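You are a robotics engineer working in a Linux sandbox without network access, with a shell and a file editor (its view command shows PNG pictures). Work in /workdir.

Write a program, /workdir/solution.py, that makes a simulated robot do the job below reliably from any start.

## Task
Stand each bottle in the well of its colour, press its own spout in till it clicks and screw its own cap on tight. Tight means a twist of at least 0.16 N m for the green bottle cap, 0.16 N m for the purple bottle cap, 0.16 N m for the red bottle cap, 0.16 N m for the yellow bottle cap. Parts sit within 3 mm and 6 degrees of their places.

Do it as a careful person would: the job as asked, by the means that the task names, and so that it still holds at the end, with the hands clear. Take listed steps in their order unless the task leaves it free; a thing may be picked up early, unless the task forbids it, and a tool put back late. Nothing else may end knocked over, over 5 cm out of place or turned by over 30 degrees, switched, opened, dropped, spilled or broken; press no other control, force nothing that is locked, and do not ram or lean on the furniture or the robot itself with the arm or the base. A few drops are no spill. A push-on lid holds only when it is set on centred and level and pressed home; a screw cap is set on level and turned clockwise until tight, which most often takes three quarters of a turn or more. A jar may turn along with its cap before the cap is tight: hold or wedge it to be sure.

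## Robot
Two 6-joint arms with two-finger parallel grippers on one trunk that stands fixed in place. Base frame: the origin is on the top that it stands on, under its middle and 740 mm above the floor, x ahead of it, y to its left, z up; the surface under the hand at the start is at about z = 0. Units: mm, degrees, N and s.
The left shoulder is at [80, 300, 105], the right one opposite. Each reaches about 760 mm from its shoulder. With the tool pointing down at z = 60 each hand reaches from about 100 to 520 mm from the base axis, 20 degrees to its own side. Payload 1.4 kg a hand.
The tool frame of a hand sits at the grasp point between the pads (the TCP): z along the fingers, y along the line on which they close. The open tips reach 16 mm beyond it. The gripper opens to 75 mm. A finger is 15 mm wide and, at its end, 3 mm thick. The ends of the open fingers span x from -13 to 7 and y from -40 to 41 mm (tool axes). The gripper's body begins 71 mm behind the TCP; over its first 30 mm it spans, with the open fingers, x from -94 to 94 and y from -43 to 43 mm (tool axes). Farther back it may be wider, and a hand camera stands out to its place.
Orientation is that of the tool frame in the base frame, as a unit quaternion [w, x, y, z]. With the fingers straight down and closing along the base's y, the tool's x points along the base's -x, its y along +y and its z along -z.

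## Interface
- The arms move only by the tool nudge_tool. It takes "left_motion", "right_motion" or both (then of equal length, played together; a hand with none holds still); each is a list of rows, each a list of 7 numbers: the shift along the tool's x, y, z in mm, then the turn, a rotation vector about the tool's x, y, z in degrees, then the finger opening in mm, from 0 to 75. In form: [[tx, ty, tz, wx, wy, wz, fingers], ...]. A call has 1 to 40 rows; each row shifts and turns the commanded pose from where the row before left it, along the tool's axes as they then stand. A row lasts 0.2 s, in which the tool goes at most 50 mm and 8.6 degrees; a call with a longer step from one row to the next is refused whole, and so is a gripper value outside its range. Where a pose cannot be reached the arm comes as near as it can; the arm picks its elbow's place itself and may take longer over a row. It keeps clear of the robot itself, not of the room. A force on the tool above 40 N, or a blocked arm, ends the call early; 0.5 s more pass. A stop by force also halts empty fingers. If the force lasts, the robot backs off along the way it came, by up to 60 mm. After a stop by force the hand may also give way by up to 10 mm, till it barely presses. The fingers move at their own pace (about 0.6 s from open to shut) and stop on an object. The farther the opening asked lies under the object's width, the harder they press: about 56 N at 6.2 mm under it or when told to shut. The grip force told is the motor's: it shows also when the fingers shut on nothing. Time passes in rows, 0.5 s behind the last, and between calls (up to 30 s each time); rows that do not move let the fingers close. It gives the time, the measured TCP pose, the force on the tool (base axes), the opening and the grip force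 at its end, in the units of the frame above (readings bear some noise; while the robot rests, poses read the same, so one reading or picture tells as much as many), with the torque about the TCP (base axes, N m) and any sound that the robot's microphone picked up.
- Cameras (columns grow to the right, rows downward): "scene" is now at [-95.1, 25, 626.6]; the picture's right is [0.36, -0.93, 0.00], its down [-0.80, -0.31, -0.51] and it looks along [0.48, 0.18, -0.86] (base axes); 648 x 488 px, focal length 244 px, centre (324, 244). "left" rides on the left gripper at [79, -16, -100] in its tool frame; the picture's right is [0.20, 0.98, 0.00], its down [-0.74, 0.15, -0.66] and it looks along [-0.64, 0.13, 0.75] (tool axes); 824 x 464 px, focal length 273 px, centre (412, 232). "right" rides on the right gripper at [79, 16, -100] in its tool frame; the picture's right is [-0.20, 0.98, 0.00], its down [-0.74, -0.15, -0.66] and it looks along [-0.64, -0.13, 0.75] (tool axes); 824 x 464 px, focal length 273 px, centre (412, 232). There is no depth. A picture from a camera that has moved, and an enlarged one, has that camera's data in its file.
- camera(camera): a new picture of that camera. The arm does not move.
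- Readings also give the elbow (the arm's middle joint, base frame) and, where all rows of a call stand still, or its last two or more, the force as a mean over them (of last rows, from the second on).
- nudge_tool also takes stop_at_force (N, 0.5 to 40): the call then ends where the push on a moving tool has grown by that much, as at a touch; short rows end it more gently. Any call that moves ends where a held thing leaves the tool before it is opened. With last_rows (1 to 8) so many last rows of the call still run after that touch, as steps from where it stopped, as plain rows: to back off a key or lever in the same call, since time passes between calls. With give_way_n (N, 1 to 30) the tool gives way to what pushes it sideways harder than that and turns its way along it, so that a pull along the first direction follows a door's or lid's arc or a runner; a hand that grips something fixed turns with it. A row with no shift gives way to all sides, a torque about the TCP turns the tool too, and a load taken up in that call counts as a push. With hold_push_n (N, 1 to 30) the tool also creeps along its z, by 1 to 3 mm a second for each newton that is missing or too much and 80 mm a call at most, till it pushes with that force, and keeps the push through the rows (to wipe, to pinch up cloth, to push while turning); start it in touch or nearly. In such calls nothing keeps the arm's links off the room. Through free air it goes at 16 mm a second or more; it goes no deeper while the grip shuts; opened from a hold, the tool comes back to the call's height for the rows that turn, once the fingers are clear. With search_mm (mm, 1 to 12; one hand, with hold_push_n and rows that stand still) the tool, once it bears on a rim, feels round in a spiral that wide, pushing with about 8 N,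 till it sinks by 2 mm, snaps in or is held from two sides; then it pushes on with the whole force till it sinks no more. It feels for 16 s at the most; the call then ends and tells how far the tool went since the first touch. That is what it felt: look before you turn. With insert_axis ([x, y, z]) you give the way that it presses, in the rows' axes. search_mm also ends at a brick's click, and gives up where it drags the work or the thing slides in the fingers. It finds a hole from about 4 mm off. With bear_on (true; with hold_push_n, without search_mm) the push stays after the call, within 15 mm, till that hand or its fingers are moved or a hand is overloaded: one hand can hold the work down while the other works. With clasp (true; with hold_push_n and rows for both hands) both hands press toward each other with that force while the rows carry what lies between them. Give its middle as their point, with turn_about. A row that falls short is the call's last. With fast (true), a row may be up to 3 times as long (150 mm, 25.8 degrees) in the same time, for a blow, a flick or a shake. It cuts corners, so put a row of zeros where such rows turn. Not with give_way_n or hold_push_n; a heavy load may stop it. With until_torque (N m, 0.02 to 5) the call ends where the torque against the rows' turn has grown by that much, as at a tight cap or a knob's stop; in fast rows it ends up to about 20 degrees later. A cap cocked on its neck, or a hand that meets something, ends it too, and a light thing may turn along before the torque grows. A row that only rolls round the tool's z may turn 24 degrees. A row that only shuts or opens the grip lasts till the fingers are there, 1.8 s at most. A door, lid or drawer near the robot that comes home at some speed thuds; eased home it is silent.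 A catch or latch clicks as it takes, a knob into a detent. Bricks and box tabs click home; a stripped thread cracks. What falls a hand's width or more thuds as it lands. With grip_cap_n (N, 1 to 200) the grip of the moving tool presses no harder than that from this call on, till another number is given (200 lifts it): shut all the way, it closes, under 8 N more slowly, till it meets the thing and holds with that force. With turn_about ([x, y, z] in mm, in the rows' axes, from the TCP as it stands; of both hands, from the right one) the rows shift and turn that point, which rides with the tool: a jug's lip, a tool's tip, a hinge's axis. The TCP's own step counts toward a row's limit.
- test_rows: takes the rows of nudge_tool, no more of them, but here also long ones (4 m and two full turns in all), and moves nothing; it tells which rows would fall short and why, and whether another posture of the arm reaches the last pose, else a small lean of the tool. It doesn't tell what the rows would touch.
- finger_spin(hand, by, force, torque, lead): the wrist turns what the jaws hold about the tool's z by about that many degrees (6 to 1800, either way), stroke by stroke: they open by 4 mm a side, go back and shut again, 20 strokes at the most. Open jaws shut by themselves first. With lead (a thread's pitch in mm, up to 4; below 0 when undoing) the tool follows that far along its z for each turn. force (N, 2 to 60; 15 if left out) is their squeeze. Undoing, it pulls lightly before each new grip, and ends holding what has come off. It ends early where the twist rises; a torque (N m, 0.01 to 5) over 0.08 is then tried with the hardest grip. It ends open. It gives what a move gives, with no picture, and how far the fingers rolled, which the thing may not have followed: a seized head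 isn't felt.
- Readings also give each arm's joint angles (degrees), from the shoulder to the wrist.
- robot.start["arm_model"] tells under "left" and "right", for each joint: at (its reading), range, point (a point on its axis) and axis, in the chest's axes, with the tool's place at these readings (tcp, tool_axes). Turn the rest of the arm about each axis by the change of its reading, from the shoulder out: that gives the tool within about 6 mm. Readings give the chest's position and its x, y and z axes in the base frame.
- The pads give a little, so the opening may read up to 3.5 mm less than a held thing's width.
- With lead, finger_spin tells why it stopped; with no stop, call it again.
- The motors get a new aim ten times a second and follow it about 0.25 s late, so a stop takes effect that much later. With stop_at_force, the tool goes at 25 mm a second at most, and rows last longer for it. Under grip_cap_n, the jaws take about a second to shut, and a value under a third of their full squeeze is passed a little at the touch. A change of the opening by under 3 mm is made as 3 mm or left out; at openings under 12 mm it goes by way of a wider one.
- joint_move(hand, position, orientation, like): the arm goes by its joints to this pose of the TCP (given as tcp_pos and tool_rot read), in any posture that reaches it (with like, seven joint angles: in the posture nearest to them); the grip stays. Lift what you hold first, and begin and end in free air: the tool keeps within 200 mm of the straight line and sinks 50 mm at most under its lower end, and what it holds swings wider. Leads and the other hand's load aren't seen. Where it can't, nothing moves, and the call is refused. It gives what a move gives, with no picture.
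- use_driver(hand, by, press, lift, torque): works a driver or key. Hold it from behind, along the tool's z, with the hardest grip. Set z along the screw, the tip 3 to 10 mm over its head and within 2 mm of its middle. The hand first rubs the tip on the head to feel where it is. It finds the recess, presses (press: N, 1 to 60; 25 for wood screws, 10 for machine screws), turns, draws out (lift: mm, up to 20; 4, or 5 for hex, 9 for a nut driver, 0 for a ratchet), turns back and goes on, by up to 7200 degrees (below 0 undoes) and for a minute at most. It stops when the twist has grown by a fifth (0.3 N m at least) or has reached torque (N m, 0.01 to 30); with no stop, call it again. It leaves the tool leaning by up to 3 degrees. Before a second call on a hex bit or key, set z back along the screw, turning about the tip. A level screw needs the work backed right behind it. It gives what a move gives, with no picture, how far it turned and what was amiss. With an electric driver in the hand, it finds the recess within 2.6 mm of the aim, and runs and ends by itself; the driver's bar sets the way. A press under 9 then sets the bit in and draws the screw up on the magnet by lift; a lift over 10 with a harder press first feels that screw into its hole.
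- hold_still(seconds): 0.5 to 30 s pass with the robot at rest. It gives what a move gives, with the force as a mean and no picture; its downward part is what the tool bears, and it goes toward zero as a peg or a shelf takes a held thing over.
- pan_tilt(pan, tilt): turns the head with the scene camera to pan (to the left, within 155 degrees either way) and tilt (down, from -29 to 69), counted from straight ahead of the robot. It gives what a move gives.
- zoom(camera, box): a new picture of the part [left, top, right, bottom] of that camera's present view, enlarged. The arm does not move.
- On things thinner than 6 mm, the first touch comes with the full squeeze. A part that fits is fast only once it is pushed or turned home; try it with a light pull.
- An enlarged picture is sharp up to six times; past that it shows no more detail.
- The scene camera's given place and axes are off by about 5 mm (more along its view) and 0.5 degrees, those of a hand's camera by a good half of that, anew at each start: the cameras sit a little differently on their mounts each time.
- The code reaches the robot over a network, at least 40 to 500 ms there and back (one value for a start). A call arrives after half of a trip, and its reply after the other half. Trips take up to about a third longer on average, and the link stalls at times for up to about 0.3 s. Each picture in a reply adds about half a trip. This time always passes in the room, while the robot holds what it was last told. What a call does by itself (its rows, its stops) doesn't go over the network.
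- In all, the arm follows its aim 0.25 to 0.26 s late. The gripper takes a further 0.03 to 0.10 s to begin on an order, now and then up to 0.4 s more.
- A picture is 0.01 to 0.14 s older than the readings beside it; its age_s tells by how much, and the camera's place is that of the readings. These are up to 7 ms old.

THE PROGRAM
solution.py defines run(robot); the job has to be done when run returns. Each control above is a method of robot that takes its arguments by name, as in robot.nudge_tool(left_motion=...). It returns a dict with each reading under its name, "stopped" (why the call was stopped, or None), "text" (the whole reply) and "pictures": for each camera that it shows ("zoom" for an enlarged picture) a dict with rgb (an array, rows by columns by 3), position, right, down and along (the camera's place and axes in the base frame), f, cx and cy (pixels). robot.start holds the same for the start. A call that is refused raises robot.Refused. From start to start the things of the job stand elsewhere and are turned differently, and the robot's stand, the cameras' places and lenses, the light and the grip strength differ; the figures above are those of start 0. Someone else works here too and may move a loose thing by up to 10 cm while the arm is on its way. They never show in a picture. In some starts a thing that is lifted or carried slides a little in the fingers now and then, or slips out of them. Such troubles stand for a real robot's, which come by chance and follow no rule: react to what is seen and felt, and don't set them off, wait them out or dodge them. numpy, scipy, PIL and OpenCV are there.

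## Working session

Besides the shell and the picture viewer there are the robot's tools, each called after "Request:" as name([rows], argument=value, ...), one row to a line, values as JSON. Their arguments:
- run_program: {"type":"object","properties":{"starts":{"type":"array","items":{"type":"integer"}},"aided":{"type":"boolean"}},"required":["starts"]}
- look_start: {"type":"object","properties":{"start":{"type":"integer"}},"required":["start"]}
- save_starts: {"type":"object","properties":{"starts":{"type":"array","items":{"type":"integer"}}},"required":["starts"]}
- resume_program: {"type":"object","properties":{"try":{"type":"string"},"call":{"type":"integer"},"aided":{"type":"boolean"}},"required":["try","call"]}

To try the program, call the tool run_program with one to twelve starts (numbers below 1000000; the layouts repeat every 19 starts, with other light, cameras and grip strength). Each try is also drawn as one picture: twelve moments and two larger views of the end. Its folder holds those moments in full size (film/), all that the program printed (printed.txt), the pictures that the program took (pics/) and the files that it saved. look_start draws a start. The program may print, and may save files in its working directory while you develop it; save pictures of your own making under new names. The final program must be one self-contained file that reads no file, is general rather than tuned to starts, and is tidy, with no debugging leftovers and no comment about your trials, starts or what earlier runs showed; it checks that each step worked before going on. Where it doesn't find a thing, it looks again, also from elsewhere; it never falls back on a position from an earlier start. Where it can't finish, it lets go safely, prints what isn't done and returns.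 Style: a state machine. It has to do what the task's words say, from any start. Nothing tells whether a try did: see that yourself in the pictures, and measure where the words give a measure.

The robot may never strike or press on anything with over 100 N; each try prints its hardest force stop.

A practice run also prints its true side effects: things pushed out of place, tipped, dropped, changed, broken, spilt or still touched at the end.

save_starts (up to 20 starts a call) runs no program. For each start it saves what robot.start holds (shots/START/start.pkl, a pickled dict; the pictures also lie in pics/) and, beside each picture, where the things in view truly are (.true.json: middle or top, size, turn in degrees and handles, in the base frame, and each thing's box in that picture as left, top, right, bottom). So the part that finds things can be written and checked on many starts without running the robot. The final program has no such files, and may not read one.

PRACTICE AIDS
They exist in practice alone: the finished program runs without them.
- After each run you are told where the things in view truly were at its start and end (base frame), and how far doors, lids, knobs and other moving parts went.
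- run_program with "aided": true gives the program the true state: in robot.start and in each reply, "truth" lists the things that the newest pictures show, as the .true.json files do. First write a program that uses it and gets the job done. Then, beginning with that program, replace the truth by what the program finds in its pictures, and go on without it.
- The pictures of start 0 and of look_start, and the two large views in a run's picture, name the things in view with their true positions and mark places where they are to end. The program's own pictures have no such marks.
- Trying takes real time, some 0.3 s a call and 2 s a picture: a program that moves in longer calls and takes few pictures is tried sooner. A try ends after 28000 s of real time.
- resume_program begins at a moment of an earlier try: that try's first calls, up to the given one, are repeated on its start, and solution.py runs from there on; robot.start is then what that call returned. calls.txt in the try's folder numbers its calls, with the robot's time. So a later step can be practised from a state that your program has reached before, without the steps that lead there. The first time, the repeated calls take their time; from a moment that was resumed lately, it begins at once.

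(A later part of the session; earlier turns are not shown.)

Request:
run_program(starts=[500,501,502,503,504,505,506,507,508,509,510,511])

```text
start 500: the program ran to its end; ended at 1758 s after 899 calls; force stops 0; side effects: none; picture: runs/082_start500/film.png
truly, at the start (base frame, mm): green bottle middle [322.0, 231.0, 44.0], turned 0.0 degrees; purple bottle middle [478.0, 83.0, 44.0], turned -38.0 degrees; red bottle middle [545.0, 312.0, 44.0], turned 97.0 degrees; yellow bottle middle [409.0, 260.0, 44.0], turned 141.0 degrees; green spout middle [300.0, -222.0, 11.0], turned 7.0 degrees; green bottle cap middle [389.0, 27.0, 16.0], turned -162.0 degrees; purple spout middle [219.0, -102.0, 11.0], turned 131.0 degrees; purple bottle cap middle [429.0, -47.0, 16.0], turned -40.0 degrees; red spout middle [292.0, 182.0, 11.0], turned -36.0 degrees; red bottle cap middle [363.0, -82.0, 16.0], turned 87.0 degrees; yellow spout middle [52.0, 86.0, 11.0], turned -175.0 degrees; yellow bottle cap middle [232.0, -184.0, 16.0], turned 7.0 degrees; bottle leaflet middle [567.0, -130.0, 133.0], turned -134.0 degrees; spout board middle [140.0, -13.0, 8.0], turned -135.0 degrees
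truly, at the end (base frame, mm): green bottle middle [492.0, 226.0, 52.0], turned -48.0 degrees; purple bottle middle [441.0, 175.0, 52.0], turned -48.0 degrees; red bottle middle [390.0, 124.0, 52.0], turned 42.0 degrees; yellow bottle middle [339.0, 74.0, 52.0], turned 132.0 degrees; green bottle cap middle [492.0, 226.0, 101.0], turned 162.0 degrees; purple bottle cap middle [441.0, 175.0, 101.0], turned -152.0 degrees; red bottle cap middle [390.0, 124.0, 101.0], turned -63.0 degrees; yellow bottle cap middle [339.0, 74.0, 101.0], turned 163.0 degrees
All bottles are in their wells, spouts in and caps tight.

start 501: the program ran to its end; ended at 1791 s after 1009 calls; force stops 0; side effects: none; picture: runs/082_start501/film.png
truly, at the start (base frame, mm): green bottle middle [587.0, 325.0, 44.0], turned 69.0 degrees; purple bottle middle [360.0, 241.0, 44.0], turned -123.0 degrees; red bottle middle [641.0, 183.0, 44.0], turned 118.0 degrees; yellow bottle middle [777.0, 362.0, 44.0], turned 159.0 degrees; green spout middle [286.0, 146.0, 11.0], turned 137.0 degrees; green bottle cap middle [337.0, -7.0, 16.0], turned -116.0 degrees; purple spout middle [268.0, 16.0, 11.0], turned -76.0 degrees; purple bottle cap middle [412.0, 32.0, 16.0], turned 137.0 degrees; red spout middle [318.0, -97.0, 11.0], turned 178.0 degrees; red bottle cap middle [296.0, 315.0, 16.0], turned -169.0 degrees; yellow spout middle [446.0, 348.0, 11.0], turned -18.0 degrees; yellow bottle cap middle [138.0, 108.0, 16.0], turned -62.0 degrees; spout board middle [175.0, 23.0, 8.0], turned -135.0 degrees; bottle leaflet middle [702.0, -13.0, 133.0], turned -140.0 degrees
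truly, at the end (base frame, mm): green bottle middle [527.0, 262.0, 52.0], turned 43.0 degrees; purple bottle middle [477.0, 211.0, 52.0], turned -138.0 degrees; red bottle middle [426.0, 160.0, 52.0], turned 42.0 degrees; yellow bottle middle [375.0, 109.0, 52.0], turned 132.0 degrees; green bottle cap middle [527.0, 262.0, 101.0], turned 164.0 degrees; purple bottle cap middle [477.0, 211.0, 101.0], turned -150.0 degrees; red bottle cap middle [426.0, 160.0, 101.0], turned 163.0 degrees; yellow bottle cap middle [375.0, 109.0, 101.0], turned -120.0 degrees
All bottles are in their wells, spouts in and caps tight.

start 502: the program ran to its end; ended at 1943 s after 1025 calls; force stops 0; side effects: none; picture: runs/082_start502/film.png
truly, at the start (base frame, mm): green bottle middle [275.0, 70.0, 44.0], turned 50.0 degrees; purple bottle middle [210.0, -119.0, 44.0], turned 84.0 degrees; red bottle middle [229.0, 35.0, 44.0], turned -50.0 degrees; yellow bottle middle [134.0, 187.0, 44.0], turned 89.0 degrees; green spout middle [569.0, -79.0, 11.0], turned -116.0 degrees; green bottle cap middle [312.0, -345.0, 16.0], turned 36.0 degrees; purple spout middle [597.0, -147.0, 11.0], turned 26.0 degrees; purple bottle cap middle [380.0, -447.0, 16.0], turned 19.0 degrees; red spout middle [656.0, -533.0, 11.0], turned -163.0 degrees; red bottle cap middle [755.0, -323.0, 16.0], turned -155.0 degrees; yellow spout middle [447.0, 26.0, 11.0], turned -84.0 degrees; yellow bottle cap middle [544.0, -283.0, 16.0], turned -18.0 degrees; spout board middle [543.0, -390.0, 8.0], turned -45.0 degrees; bottle leaflet middle [617.0, 132.0, 133.0], turned -45.0 degrees
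truly, at the end (base frame, mm): green bottle middle [304.0, -38.0, 52.0], turned 42.0 degrees; purple bottle middle [355.0, -89.0, 52.0], turned 132.0 degrees; red bottle middle [406.0, -140.0, 52.0], turned -48.0 degrees; yellow bottle middle [457.0, -191.0, 52.0], turned 42.0 degrees; green bottle cap middle [304.0, -38.0, 101.0], turned -154.0 degrees; purple bottle cap middle [355.0, -89.0, 101.0], turned -92.0 degrees; red spout middle [406.0, -140.0, 102.0], turned 136.0 degrees; red bottle cap middle [406.0, -140.0, 101.0], turned 162.0 degrees; yellow bottle cap middle [457.0, -191.0, 101.0], turned -107.0 degrees; spout board middle [543.0, -390.0, 8.0], turned -45.0 degrees
All bottles are in their wells, spouts in and caps tight.

start 503: the program ran to its end; ended at 2045 s after 930 calls; force stops 0; side effects: none; picture: runs/082_start503/film.png
truly, at the start (base frame, mm): green bottle middle [562.0, 421.0, 44.0], turned 115.0 degrees; purple bottle middle [764.0, 355.0, 44.0], turned -175.0 degrees; red bottle middle [678.0, 427.0, 44.0], turned 42.0 degrees; yellow bottle middle [630.0, 496.0, 44.0], turned 109.0 degrees; green spout middle [436.0, -165.0, 11.0], turned 36.0 degrees; green bottle cap middle [267.0, -57.0, 16.0], turned 112.0 degrees; purple spout middle [146.0, 125.0, 11.0], turned -179.0 degrees; purple bottle cap middle [479.0, 333.0, 16.0], turned -163.0 degrees; red spout middle [329.0, 222.0, 11.0], turned 156.0 degrees; red bottle cap middle [240.0, -112.0, 16.0], turned -44.0 degrees; yellow spout middle [476.0, 117.0, 11.0], turned -32.0 degrees; yellow bottle cap middle [403.0, -25.0, 16.0], turned -63.0 degrees; spout board middle [175.0, 23.0, 8.0], turned -135.0 degrees; bottle leaflet middle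 [725.0, 18.0, 133.0], turned -127.0 degrees
truly, at the end (base frame, mm): green bottle middle [528.0, 262.0, 52.0], turned 42.0 degrees; purple bottle middle [477.0, 211.0, 52.0], turned 132.0 degrees; red bottle middle [426.0, 160.0, 52.0], turned -48.0 degrees; yellow bottle middle [375.0, 109.0, 52.0], turned 43.0 degrees; green bottle cap middle [528.0, 262.0, 101.0], turned 162.0 degrees; purple bottle cap middle [477.0, 211.0, 101.0], turned 152.0 degrees; red bottle cap middle [426.0, 160.0, 101.0], turned -138.0 degrees; yellow bottle cap middle [375.0, 109.0, 101.0], turned -135.0 degrees
All bottles are in their wells, spouts in and caps tight.

start 504: the program ran to its end; ended at 1900 s after 932 calls; force stops 0; side effects: none; picture: runs/082_start504/film.png
truly, at the start (base frame, mm): green bottle middle [620.0, 364.0, 44.0], turned 163.0 degrees; purple bottle middle [639.0, 194.0, 44.0], turned 137.0 degrees; red bottle middle [529.0, 61.0, 44.0], turned 83.0 degrees; yellow bottle middle [398.0, 288.0, 44.0], turned -106.0 degrees; green spout middle [157.0, -150.0, 11.0], turned 45.0 degrees; green bottle cap middle [398.0, -4.0, 16.0], turned 41.0 degrees; purple spout middle [148.0, 128.0, 11.0], turned 17.0 degrees; purple bottle cap middle [39.0, -138.0, 16.0], turned 52.0 degrees; red spout middle [317.0, 228.0, 11.0], turned 10.0 degrees; red bottle cap middle [240.0, -152.0, 16.0], turned 107.0 degrees; yellow spout middle [490.0, 130.0, 11.0], turned -26.0 degrees; yellow bottle cap middle [395.0, -169.0, 16.0], turned 97.0 degrees; bottle leaflet middle [688.0, -28.0, 133.0], turned -134.0 degrees; spout board middle [140.0, -13.0, 8.0], turned -135.0 degrees
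truly, at the end (base frame, mm): green bottle middle [492.0, 226.0, 52.0], turned 132.0 degrees; purple bottle middle [441.0, 175.0, 52.0], turned 132.0 degrees; red bottle middle [390.0, 124.0, 52.0], turned 42.0 degrees; yellow bottle middle [339.0, 74.0, 52.0], turned -138.0 degrees; green bottle cap middle [492.0, 226.0, 101.0], turned 162.0 degrees; purple bottle cap middle [441.0, 175.0, 101.0], turned 158.0 degrees; red bottle cap middle [390.0, 124.0, 101.0], turned -140.0 degrees; yellow bottle cap middle [339.0, 74.0, 101.0], turned -124.0 degrees
carry: the right arm was stopped: out of reach
All bottles are in their wells, spouts in and caps tight.

start 505: the program ran to its end; ended at 1859 s after 1034 calls; force stops 0; side effects: none; picture: runs/082_start505/film.png
truly, at the start (base frame, mm): green bottle middle [710.0, 383.0, 44.0], turned -13.0 degrees; purple bottle middle [787.0, 237.0, 44.0], turned 112.0 degrees; red bottle middle [439.0, 294.0, 44.0], turned 54.0 degrees; yellow bottle middle [567.0, 173.0, 44.0], turned -116.0 degrees; green spout middle [83.0, -103.0, 11.0], turned 153.0 degrees; green bottle cap middle [344.0, 279.0, 16.0], turned 159.0 degrees; purple spout middle [304.0, -54.0, 11.0], turned 166.0 degrees; purple bottle cap middle [523.0, 117.0, 16.0], turned -137.0 degrees; red spout middle [396.0, 27.0, 11.0], turned 171.0 degrees; red bottle cap middle [201.0, -141.0, 16.0], turned -146.0 degrees; yellow spout middle [300.0, 186.0, 11.0], turned 77.0 degrees; yellow bottle cap middle [429.0, -25.0, 16.0], turned 26.0 degrees; bottle leaflet middle [587.0, -61.0, 133.0], turned -134.0 degrees; spout board middle [175.0, 23.0, 8.0], turned -135.0 degrees
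truly, at the end (base frame, mm): green bottle middle [528.0, 262.0, 52.0], turned -48.0 degrees; purple bottle middle [477.0, 211.0, 52.0], turned 42.0 degrees; red bottle middle [426.0, 160.0, 52.0], turned 42.0 degrees; yellow bottle middle [375.0, 109.0, 52.0], turned -138.0 degrees; green bottle cap middle [528.0, 262.0, 101.0], turned 162.0 degrees; purple bottle cap middle [477.0, 211.0, 101.0], turned 102.0 degrees; red bottle cap middle [426.0, 160.0, 101.0], turned -133.0 degrees; yellow bottle cap middle [375.0, 109.0, 101.0], turned 148.0 degrees
All bottles are in their wells, spouts in and caps tight.

start 506: the program ran to its end; ended at 1673 s after 917 calls; force stops 0; side effects: none; picture: runs/082_start506/film.png
truly, at the start (base frame, mm): green bottle middle [615.0, 175.0, 44.0], turned 4.0 degrees; purple bottle middle [641.0, 244.0, 44.0], turned 10.0 degrees; red bottle middle [310.0, 143.0, 44.0], turned -157.0 degrees; yellow bottle middle [529.0, 427.0, 44.0], turned 108.0 degrees; green spout middle [225.0, -144.0, 11.0], turned -55.0 degrees; green bottle cap middle [446.0, -21.0, 16.0], turned -145.0 degrees; purple spout middle [253.0, -225.0, 11.0], turned -128.0 degrees; purple bottle cap middle [93.0, 133.0, 16.0], turned -135.0 degrees; red spout middle [230.0, -46.0, 11.0], turned -176.0 degrees; red bottle cap middle [315.0, -66.0, 16.0], turned 76.0 degrees; yellow spout middle [178.0, 110.0, 11.0], turned 95.0 degrees; yellow bottle cap middle [408.0, -80.0, 16.0], turned 128.0 degrees; spout board middle [105.0, -48.0, 8.0], turned -135.0 degrees; bottle leaflet middle [601.0, -123.0, 133.0], turned -129.0 degrees
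truly, at the end (base frame, mm): green bottle middle [457.0, 191.0, 52.0], turned -48.0 degrees; purple bottle middle [406.0, 140.0, 52.0], turned -48.0 degrees; red bottle middle [355.0, 89.0, 52.0], turned -138.0 degrees; yellow bottle middle [304.0, 38.0, 52.0], turned 42.0 degrees; green bottle cap middle [457.0, 191.0, 101.0], turned 161.0 degrees; purple bottle cap middle [406.0, 140.0, 101.0], turned 131.0 degrees; red bottle cap middle [355.0, 89.0, 101.0], turned -62.0 degrees; yellow bottle cap middle [304.0, 38.0, 101.0], turned -124.0 degrees
All bottles are in their wells, spouts in and caps tight.

start 507: the program ran to its end; ended at 2008 s after 1035 calls; force stops 0; side effects: none; picture: runs/082_start507/film.png
truly, at the start (base frame, mm): green bottle middle [567.0, 125.0, 44.0], turned 50.0 degrees; purple bottle middle [619.0, 86.0, 44.0], turned -44.0 degrees; red bottle middle [355.0, 255.0, 44.0], turned 75.0 degrees; yellow bottle middle [457.0, 355.0, 44.0], turned 121.0 degrees; green spout middle [370.0, 25.0, 11.0], turned 179.0 degrees; green bottle cap middle [267.0, 266.0, 16.0], turned -85.0 degrees; purple spout middle [290.0, -73.0, 11.0], turned -154.0 degrees; purple bottle cap middle [348.0, -130.0, 16.0], turned -57.0 degrees; red spout middle [90.0, -141.0, 11.0], turned 107.0 degrees; red bottle cap middle [359.0, -232.0, 16.0], turned -41.0 degrees; yellow spout middle [229.0, 317.0, 11.0], turned 45.0 degrees; yellow bottle cap middle [527.0, 59.0, 16.0], turned 25.0 degrees; spout board middle [175.0, 23.0, 8.0], turned -135.0 degrees
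truly, at the end (base frame, mm): green bottle middle [528.0, 262.0, 52.0], turned 42.0 degrees; purple bottle middle [477.0, 211.0, 52.0], turned -48.0 degrees; red bottle middle [426.0, 160.0, 52.0], turned 42.0 degrees; yellow bottle middle [375.0, 109.0, 52.0], turned 43.0 degrees; green bottle cap middle [528.0, 262.0, 101.0], turned 178.0 degrees; purple bottle cap middle [477.0, 211.0, 101.0], turned -152.0 degrees; red bottle cap middle [426.0, 160.0, 101.0], turned -142.0 degrees; yellow bottle cap middle [375.0, 109.0, 101.0], turned -61.0 degrees
All bottles are in their wells, spouts in and caps tight.

start 508: the program ran to its end; ended at 2101 s after 1023 calls; force stops 0; side effects: none; picture: runs/082_start508/film.png
truly, at the start (base frame, mm): green bottle middle [28.0, 108.0, 44.0], turned -8.0 degrees; purple bottle middle [300.0, -156.0, 44.0], turned 180.0 degrees; red bottle middle [183.0, -34.0, 44.0], turned -176.0 degrees; yellow bottle middle [347.0, 31.0, 44.0], turned 109.0 degrees; green spout middle [545.0, -86.0, 11.0], turned -33.0 degrees; green bottle cap middle [766.0, -284.0, 16.0], turned -115.0 degrees; purple spout middle [474.0, -527.0, 11.0], turned -83.0 degrees; purple bottle cap middle [167.0, -132.0, 16.0], turned -45.0 degrees; red spout middle [468.0, -426.0, 11.0], turned 47.0 degrees; red bottle cap middle [707.0, -139.0, 16.0], turned -86.0 degrees; yellow spout middle [558.0, -277.0, 11.0], turned -144.0 degrees; yellow bottle cap middle [672.0, -365.0, 16.0], turned 128.0 degrees; spout board middle [543.0, -390.0, 8.0], turned -45.0 degrees; bottle leaflet middle [604.0, 138.0, 133.0], turned -43.0 degrees
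truly, at the end (base frame, mm): green bottle middle [304.0, -38.0, 52.0], turned -138.0 degrees; purple bottle middle [355.0, -89.0, 52.0], turned -138.0 degrees; red bottle middle [406.0, -140.0, 52.0], turned 132.0 degrees; yellow bottle middle [457.0, -191.0, 52.0], turned 132.0 degrees; green bottle cap middle [304.0, -38.0, 101.0], turned -125.0 degrees; purple bottle cap middle [355.0, -89.0, 101.0], turned -103.0 degrees; red spout middle [406.0, -140.0, 102.0], turned -164.0 degrees; red bottle cap middle [406.0, -140.0, 101.0], turned -104.0 degrees; yellow spout middle [457.0, -191.0, 102.0], turned 158.0 degrees; yellow bottle cap middle [457.0, -191.0, 101.0], turned 138.0 degrees; spout board middle [543.0, -390.0, 8.0], turned -45.0 degrees
All bottles are in their wells, spouts in and caps tight.

start 509: the program ran to its end; ended at 2191 s after 957 calls; force stops 0; side effects: none; picture: runs/082_start509/film.png
truly, at the start (base frame, mm): green bottle middle [610.0, 255.0, 44.0], turned -156.0 degrees; purple bottle middle [475.0, 280.0, 44.0], turned 72.0 degrees; red bottle middle [526.0, 134.0, 44.0], turned 27.0 degrees; yellow bottle middle [725.0, 111.0, 44.0], turned 156.0 degrees; green spout middle [218.0, -48.0, 11.0], turned -88.0 degrees; green bottle cap middle [-5.0, -182.0, 16.0], turned 26.0 degrees; purple spout middle [218.0, -203.0, 11.0], turned -162.0 degrees; purple bottle cap middle [234.0, -117.0, 16.0], turned -110.0 degrees; red spout middle [307.0, 199.0, 11.0], turned 147.0 degrees; red bottle cap middle [409.0, -57.0, 16.0], turned 49.0 degrees; yellow spout middle [393.0, 191.0, 11.0], turned 69.0 degrees; yellow bottle cap middle [458.0, 8.0, 16.0], turned -17.0 degrees; bottle leaflet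 middle [600.0, -149.0, 133.0], turned -137.0 degrees; spout board middle [105.0, -48.0, 8.0], turned -135.0 degrees
truly, at the end (base frame, mm): green bottle middle [457.0, 191.0, 52.0], turned 133.0 degrees; purple bottle middle [406.0, 140.0, 52.0], turned 43.0 degrees; red bottle middle [355.0, 89.0, 52.0], turned 42.0 degrees; yellow bottle middle [304.0, 38.0, 52.0], turned 133.0 degrees; green bottle cap middle [457.0, 191.0, 101.0], turned 160.0 degrees; purple bottle cap middle [406.0, 140.0, 101.0], turned -151.0 degrees; red bottle cap middle [355.0, 89.0, 101.0], turned 161.0 degrees; yellow bottle cap middle [304.0, 38.0, 101.0], turned -170.0 degrees
All bottles are in their wells, spouts in and caps tight.

start 510: the program ran to its end; ended at 1854 s after 932 calls; force stops 0; side effects: none; picture: runs/082_start510/film.png
truly, at the start (base frame, mm): green bottle middle [179.0, 579.0, 44.0], turned -129.0 degrees; purple bottle middle [386.0, 621.0, 44.0], turned -41.0 degrees; red bottle middle [353.0, 286.0, 44.0], turned -140.0 degrees; yellow bottle middle [366.0, 554.0, 44.0], turned 98.0 degrees; green spout middle [285.0, 249.0, 24.0], turned 9.0 degrees; green bottle cap middle [393.0, 381.0, 16.0], turned 56.0 degrees; purple spout middle [338.0, 3.0, 11.0], turned 39.0 degrees; purple bottle cap middle [303.0, 95.0, 16.0], turned 101.0 degrees; red bottle cap middle [462.0, -87.0, 16.0], turned -138.0 degrees; yellow spout middle [359.0, 218.0, 11.0], turned 150.0 degrees; yellow bottle cap middle [66.0, 121.0, 16.0], turned -3.0 degrees; bottle leaflet middle [570.0, 274.0, 133.0], turned -85.0 degrees; spout board middle [208.0, 40.0, 8.0], turned -90.0 degrees
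truly, at the end (base frame, mm): green bottle middle [288.0, 458.0, 52.0], turned 177.0 degrees; purple bottle middle [288.0, 386.0, 52.0], turned -92.0 degrees; red bottle middle [288.0, 314.0, 52.0], turned 177.0 degrees; yellow bottle middle [288.0, 242.0, 52.0], turned 87.0 degrees; green bottle cap middle [288.0, 458.0, 101.0], turned 147.0 degrees; purple bottle cap middle [288.0, 386.0, 101.0], turned 145.0 degrees; red bottle cap middle [288.0, 314.0, 101.0], turned -114.0 degrees; yellow bottle cap middle [288.0, 242.0, 101.0], turned -152.0 degrees
All bottles are in their wells, spouts in and caps tight.

start 511: the program ran to its end; ended at 1730 s after 846 calls; force stops 0; side effects: none; picture: runs/082_start511/film.png
truly, at the start (base frame, mm): green bottle middle [605.0, 400.0, 44.0], turned -162.0 degrees; purple bottle middle [330.0, 209.0, 44.0], turned 27.0 degrees; red bottle middle [433.0, 344.0, 44.0], turned -28.0 degrees; yellow bottle middle [313.0, 279.0, 44.0], turned 64.0 degrees; green spout middle [404.0, -107.0, 11.0], turned -69.0 degrees; green bottle cap middle [367.0, -156.0, 16.0], turned -123.0 degrees; purple spout middle [328.0, -106.0, 11.0], turned -29.0 degrees; purple bottle cap middle [260.0, -77.0, 16.0], turned 73.0 degrees; red spout middle [183.0, -148.0, 11.0], turned -94.0 degrees; red bottle cap middle [242.0, 228.0, 16.0], turned 69.0 degrees; yellow spout middle [545.0, 31.0, 11.0], turned -73.0 degrees; yellow bottle cap middle [438.0, 5.0, 16.0], turned 120.0 degrees; bottle leaflet middle [676.0, -45.0, 133.0], turned -139.0 degrees; spout board middle [140.0, -13.0, 8.0], turned -135.0 degrees
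truly, at the end (base frame, mm): green bottle middle [492.0, 226.0, 52.0], turned 132.0 degrees; purple bottle middle [441.0, 175.0, 52.0], turned 42.0 degrees; red bottle middle [390.0, 124.0, 52.0], turned -48.0 degrees; yellow bottle middle [339.0, 74.0, 52.0], turned 42.0 degrees; green bottle cap middle [492.0, 226.0, 101.0], turned 162.0 degrees; purple bottle cap middle [441.0, 175.0, 101.0], turned 148.0 degrees; red bottle cap middle [390.0, 124.0, 101.0], turned 149.0 degrees; yellow bottle cap middle [339.0, 74.0, 101.0], turned -138.0 degrees
All bottles are in their wells, spouts in and caps tight.
```

```bash
cd /workdir; ls runs/082_start504; head -c 600 runs/082_start504/calls.txt; echo; for d in runs/082_*; do echo "$d snap $(grep -ci snap $d/calls.txt) crack $(grep -ci crack $d/calls.txt) thud $(grep -ci thud $d/calls.txt) stopped $(grep -ci 'stopped' $d/calls.txt)"; done; ls runs/082_start504/film; python - <<'E'
from PIL import Image
import glob
ims=[]
for d in sorted(glob.glob('/workdir/runs/082_*')):
    f=sorted(glob.glob(d+'/film/*'))
    im=Image.open(d+'/film.png').convert('RGB').crop((54,600,586,1000))
    ims.append(im.resize((456,343)))
m=Image.new('RGB',(456*4,343*3))
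for i,im in enumerate(ims): m.paste(im,(456*(i%4),343*(i//4)))
m.save('/workdir/v/ends082.png')
E
```

```text
calls.txt
film
film.png
pics
printed.txt
solution.py
1 4.5 s nudge_tool
2 9.1 s nudge_tool
3 9.4 s zoom
4 9.7 s zoom
5 10.1 s zoom
6 10.6 s zoom
7 11.0 s zoom
8 11.4 s zoom
9 11.8 s zoom
10 12.3 s zoom
11 12.7 s zoom
12 18.2 s zoom
13 22.3 s nudge_tool
14 22.6 s zoom
15 23.1 s zoom
16 29.9 s nudge_tool
17 30.2 s zoom
18 37.7 s nudge_tool
19 38.0 s zoom
20 46.3 s nudge_tool
21 46.6 s zoom
22 55.5 s nudge_tool
23 55.8 s zoom
24 62.2 s nudge_tool
25 62.5 s zoom
26 68.8 s nudge_tool
27 69.2 s zoom
28 77.8 s nudge_tool
29 78.1 s zoom
30 78.5 s zoom
31 84.9 s nudge_tool
32 85.2 s zoom
33 90.4 s nudge_tool
34 90.6 s zoom
35 95.5 s nudge_tool
36 95.7 s 
runs/082_start500 snap 0 crack 0 thud 0 stopped 0
runs/082_start501 snap 0 crack 0 thud 0 stopped 0
runs/082_start502 snap 0 crack 0 thud 0 stopped 0
runs/082_start503 snap 0 crack 0 thud 0 stopped 0
runs/082_start504 snap 0 crack 0 thud 0 stopped 0
runs/082_start505 snap 0 crack 0 thud 0 stopped 0
runs/082_start506 snap 0 crack 0 thud 0 stopped 0
runs/082_start507 snap 0 crack 0 thud 0 stopped 0
runs/082_start508 snap 0 crack 0 thud 0 stopped 0
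runs/082_start509 snap 0 crack 0 thud 0 stopped 0
runs/082_start510 snap 0 crack 0 thud 0 stopped 0
runs/082_start511 snap 0 crack 0 thud 0 stopped 0
00_0s.png
01_69s.png
02_115s.png
03_193s.png
04_300s.png
05_475s.png
06_656s.png
07_905s.png
08_1127s.png
09_1388s.png
10_1624s.png
11_1900s.png
```

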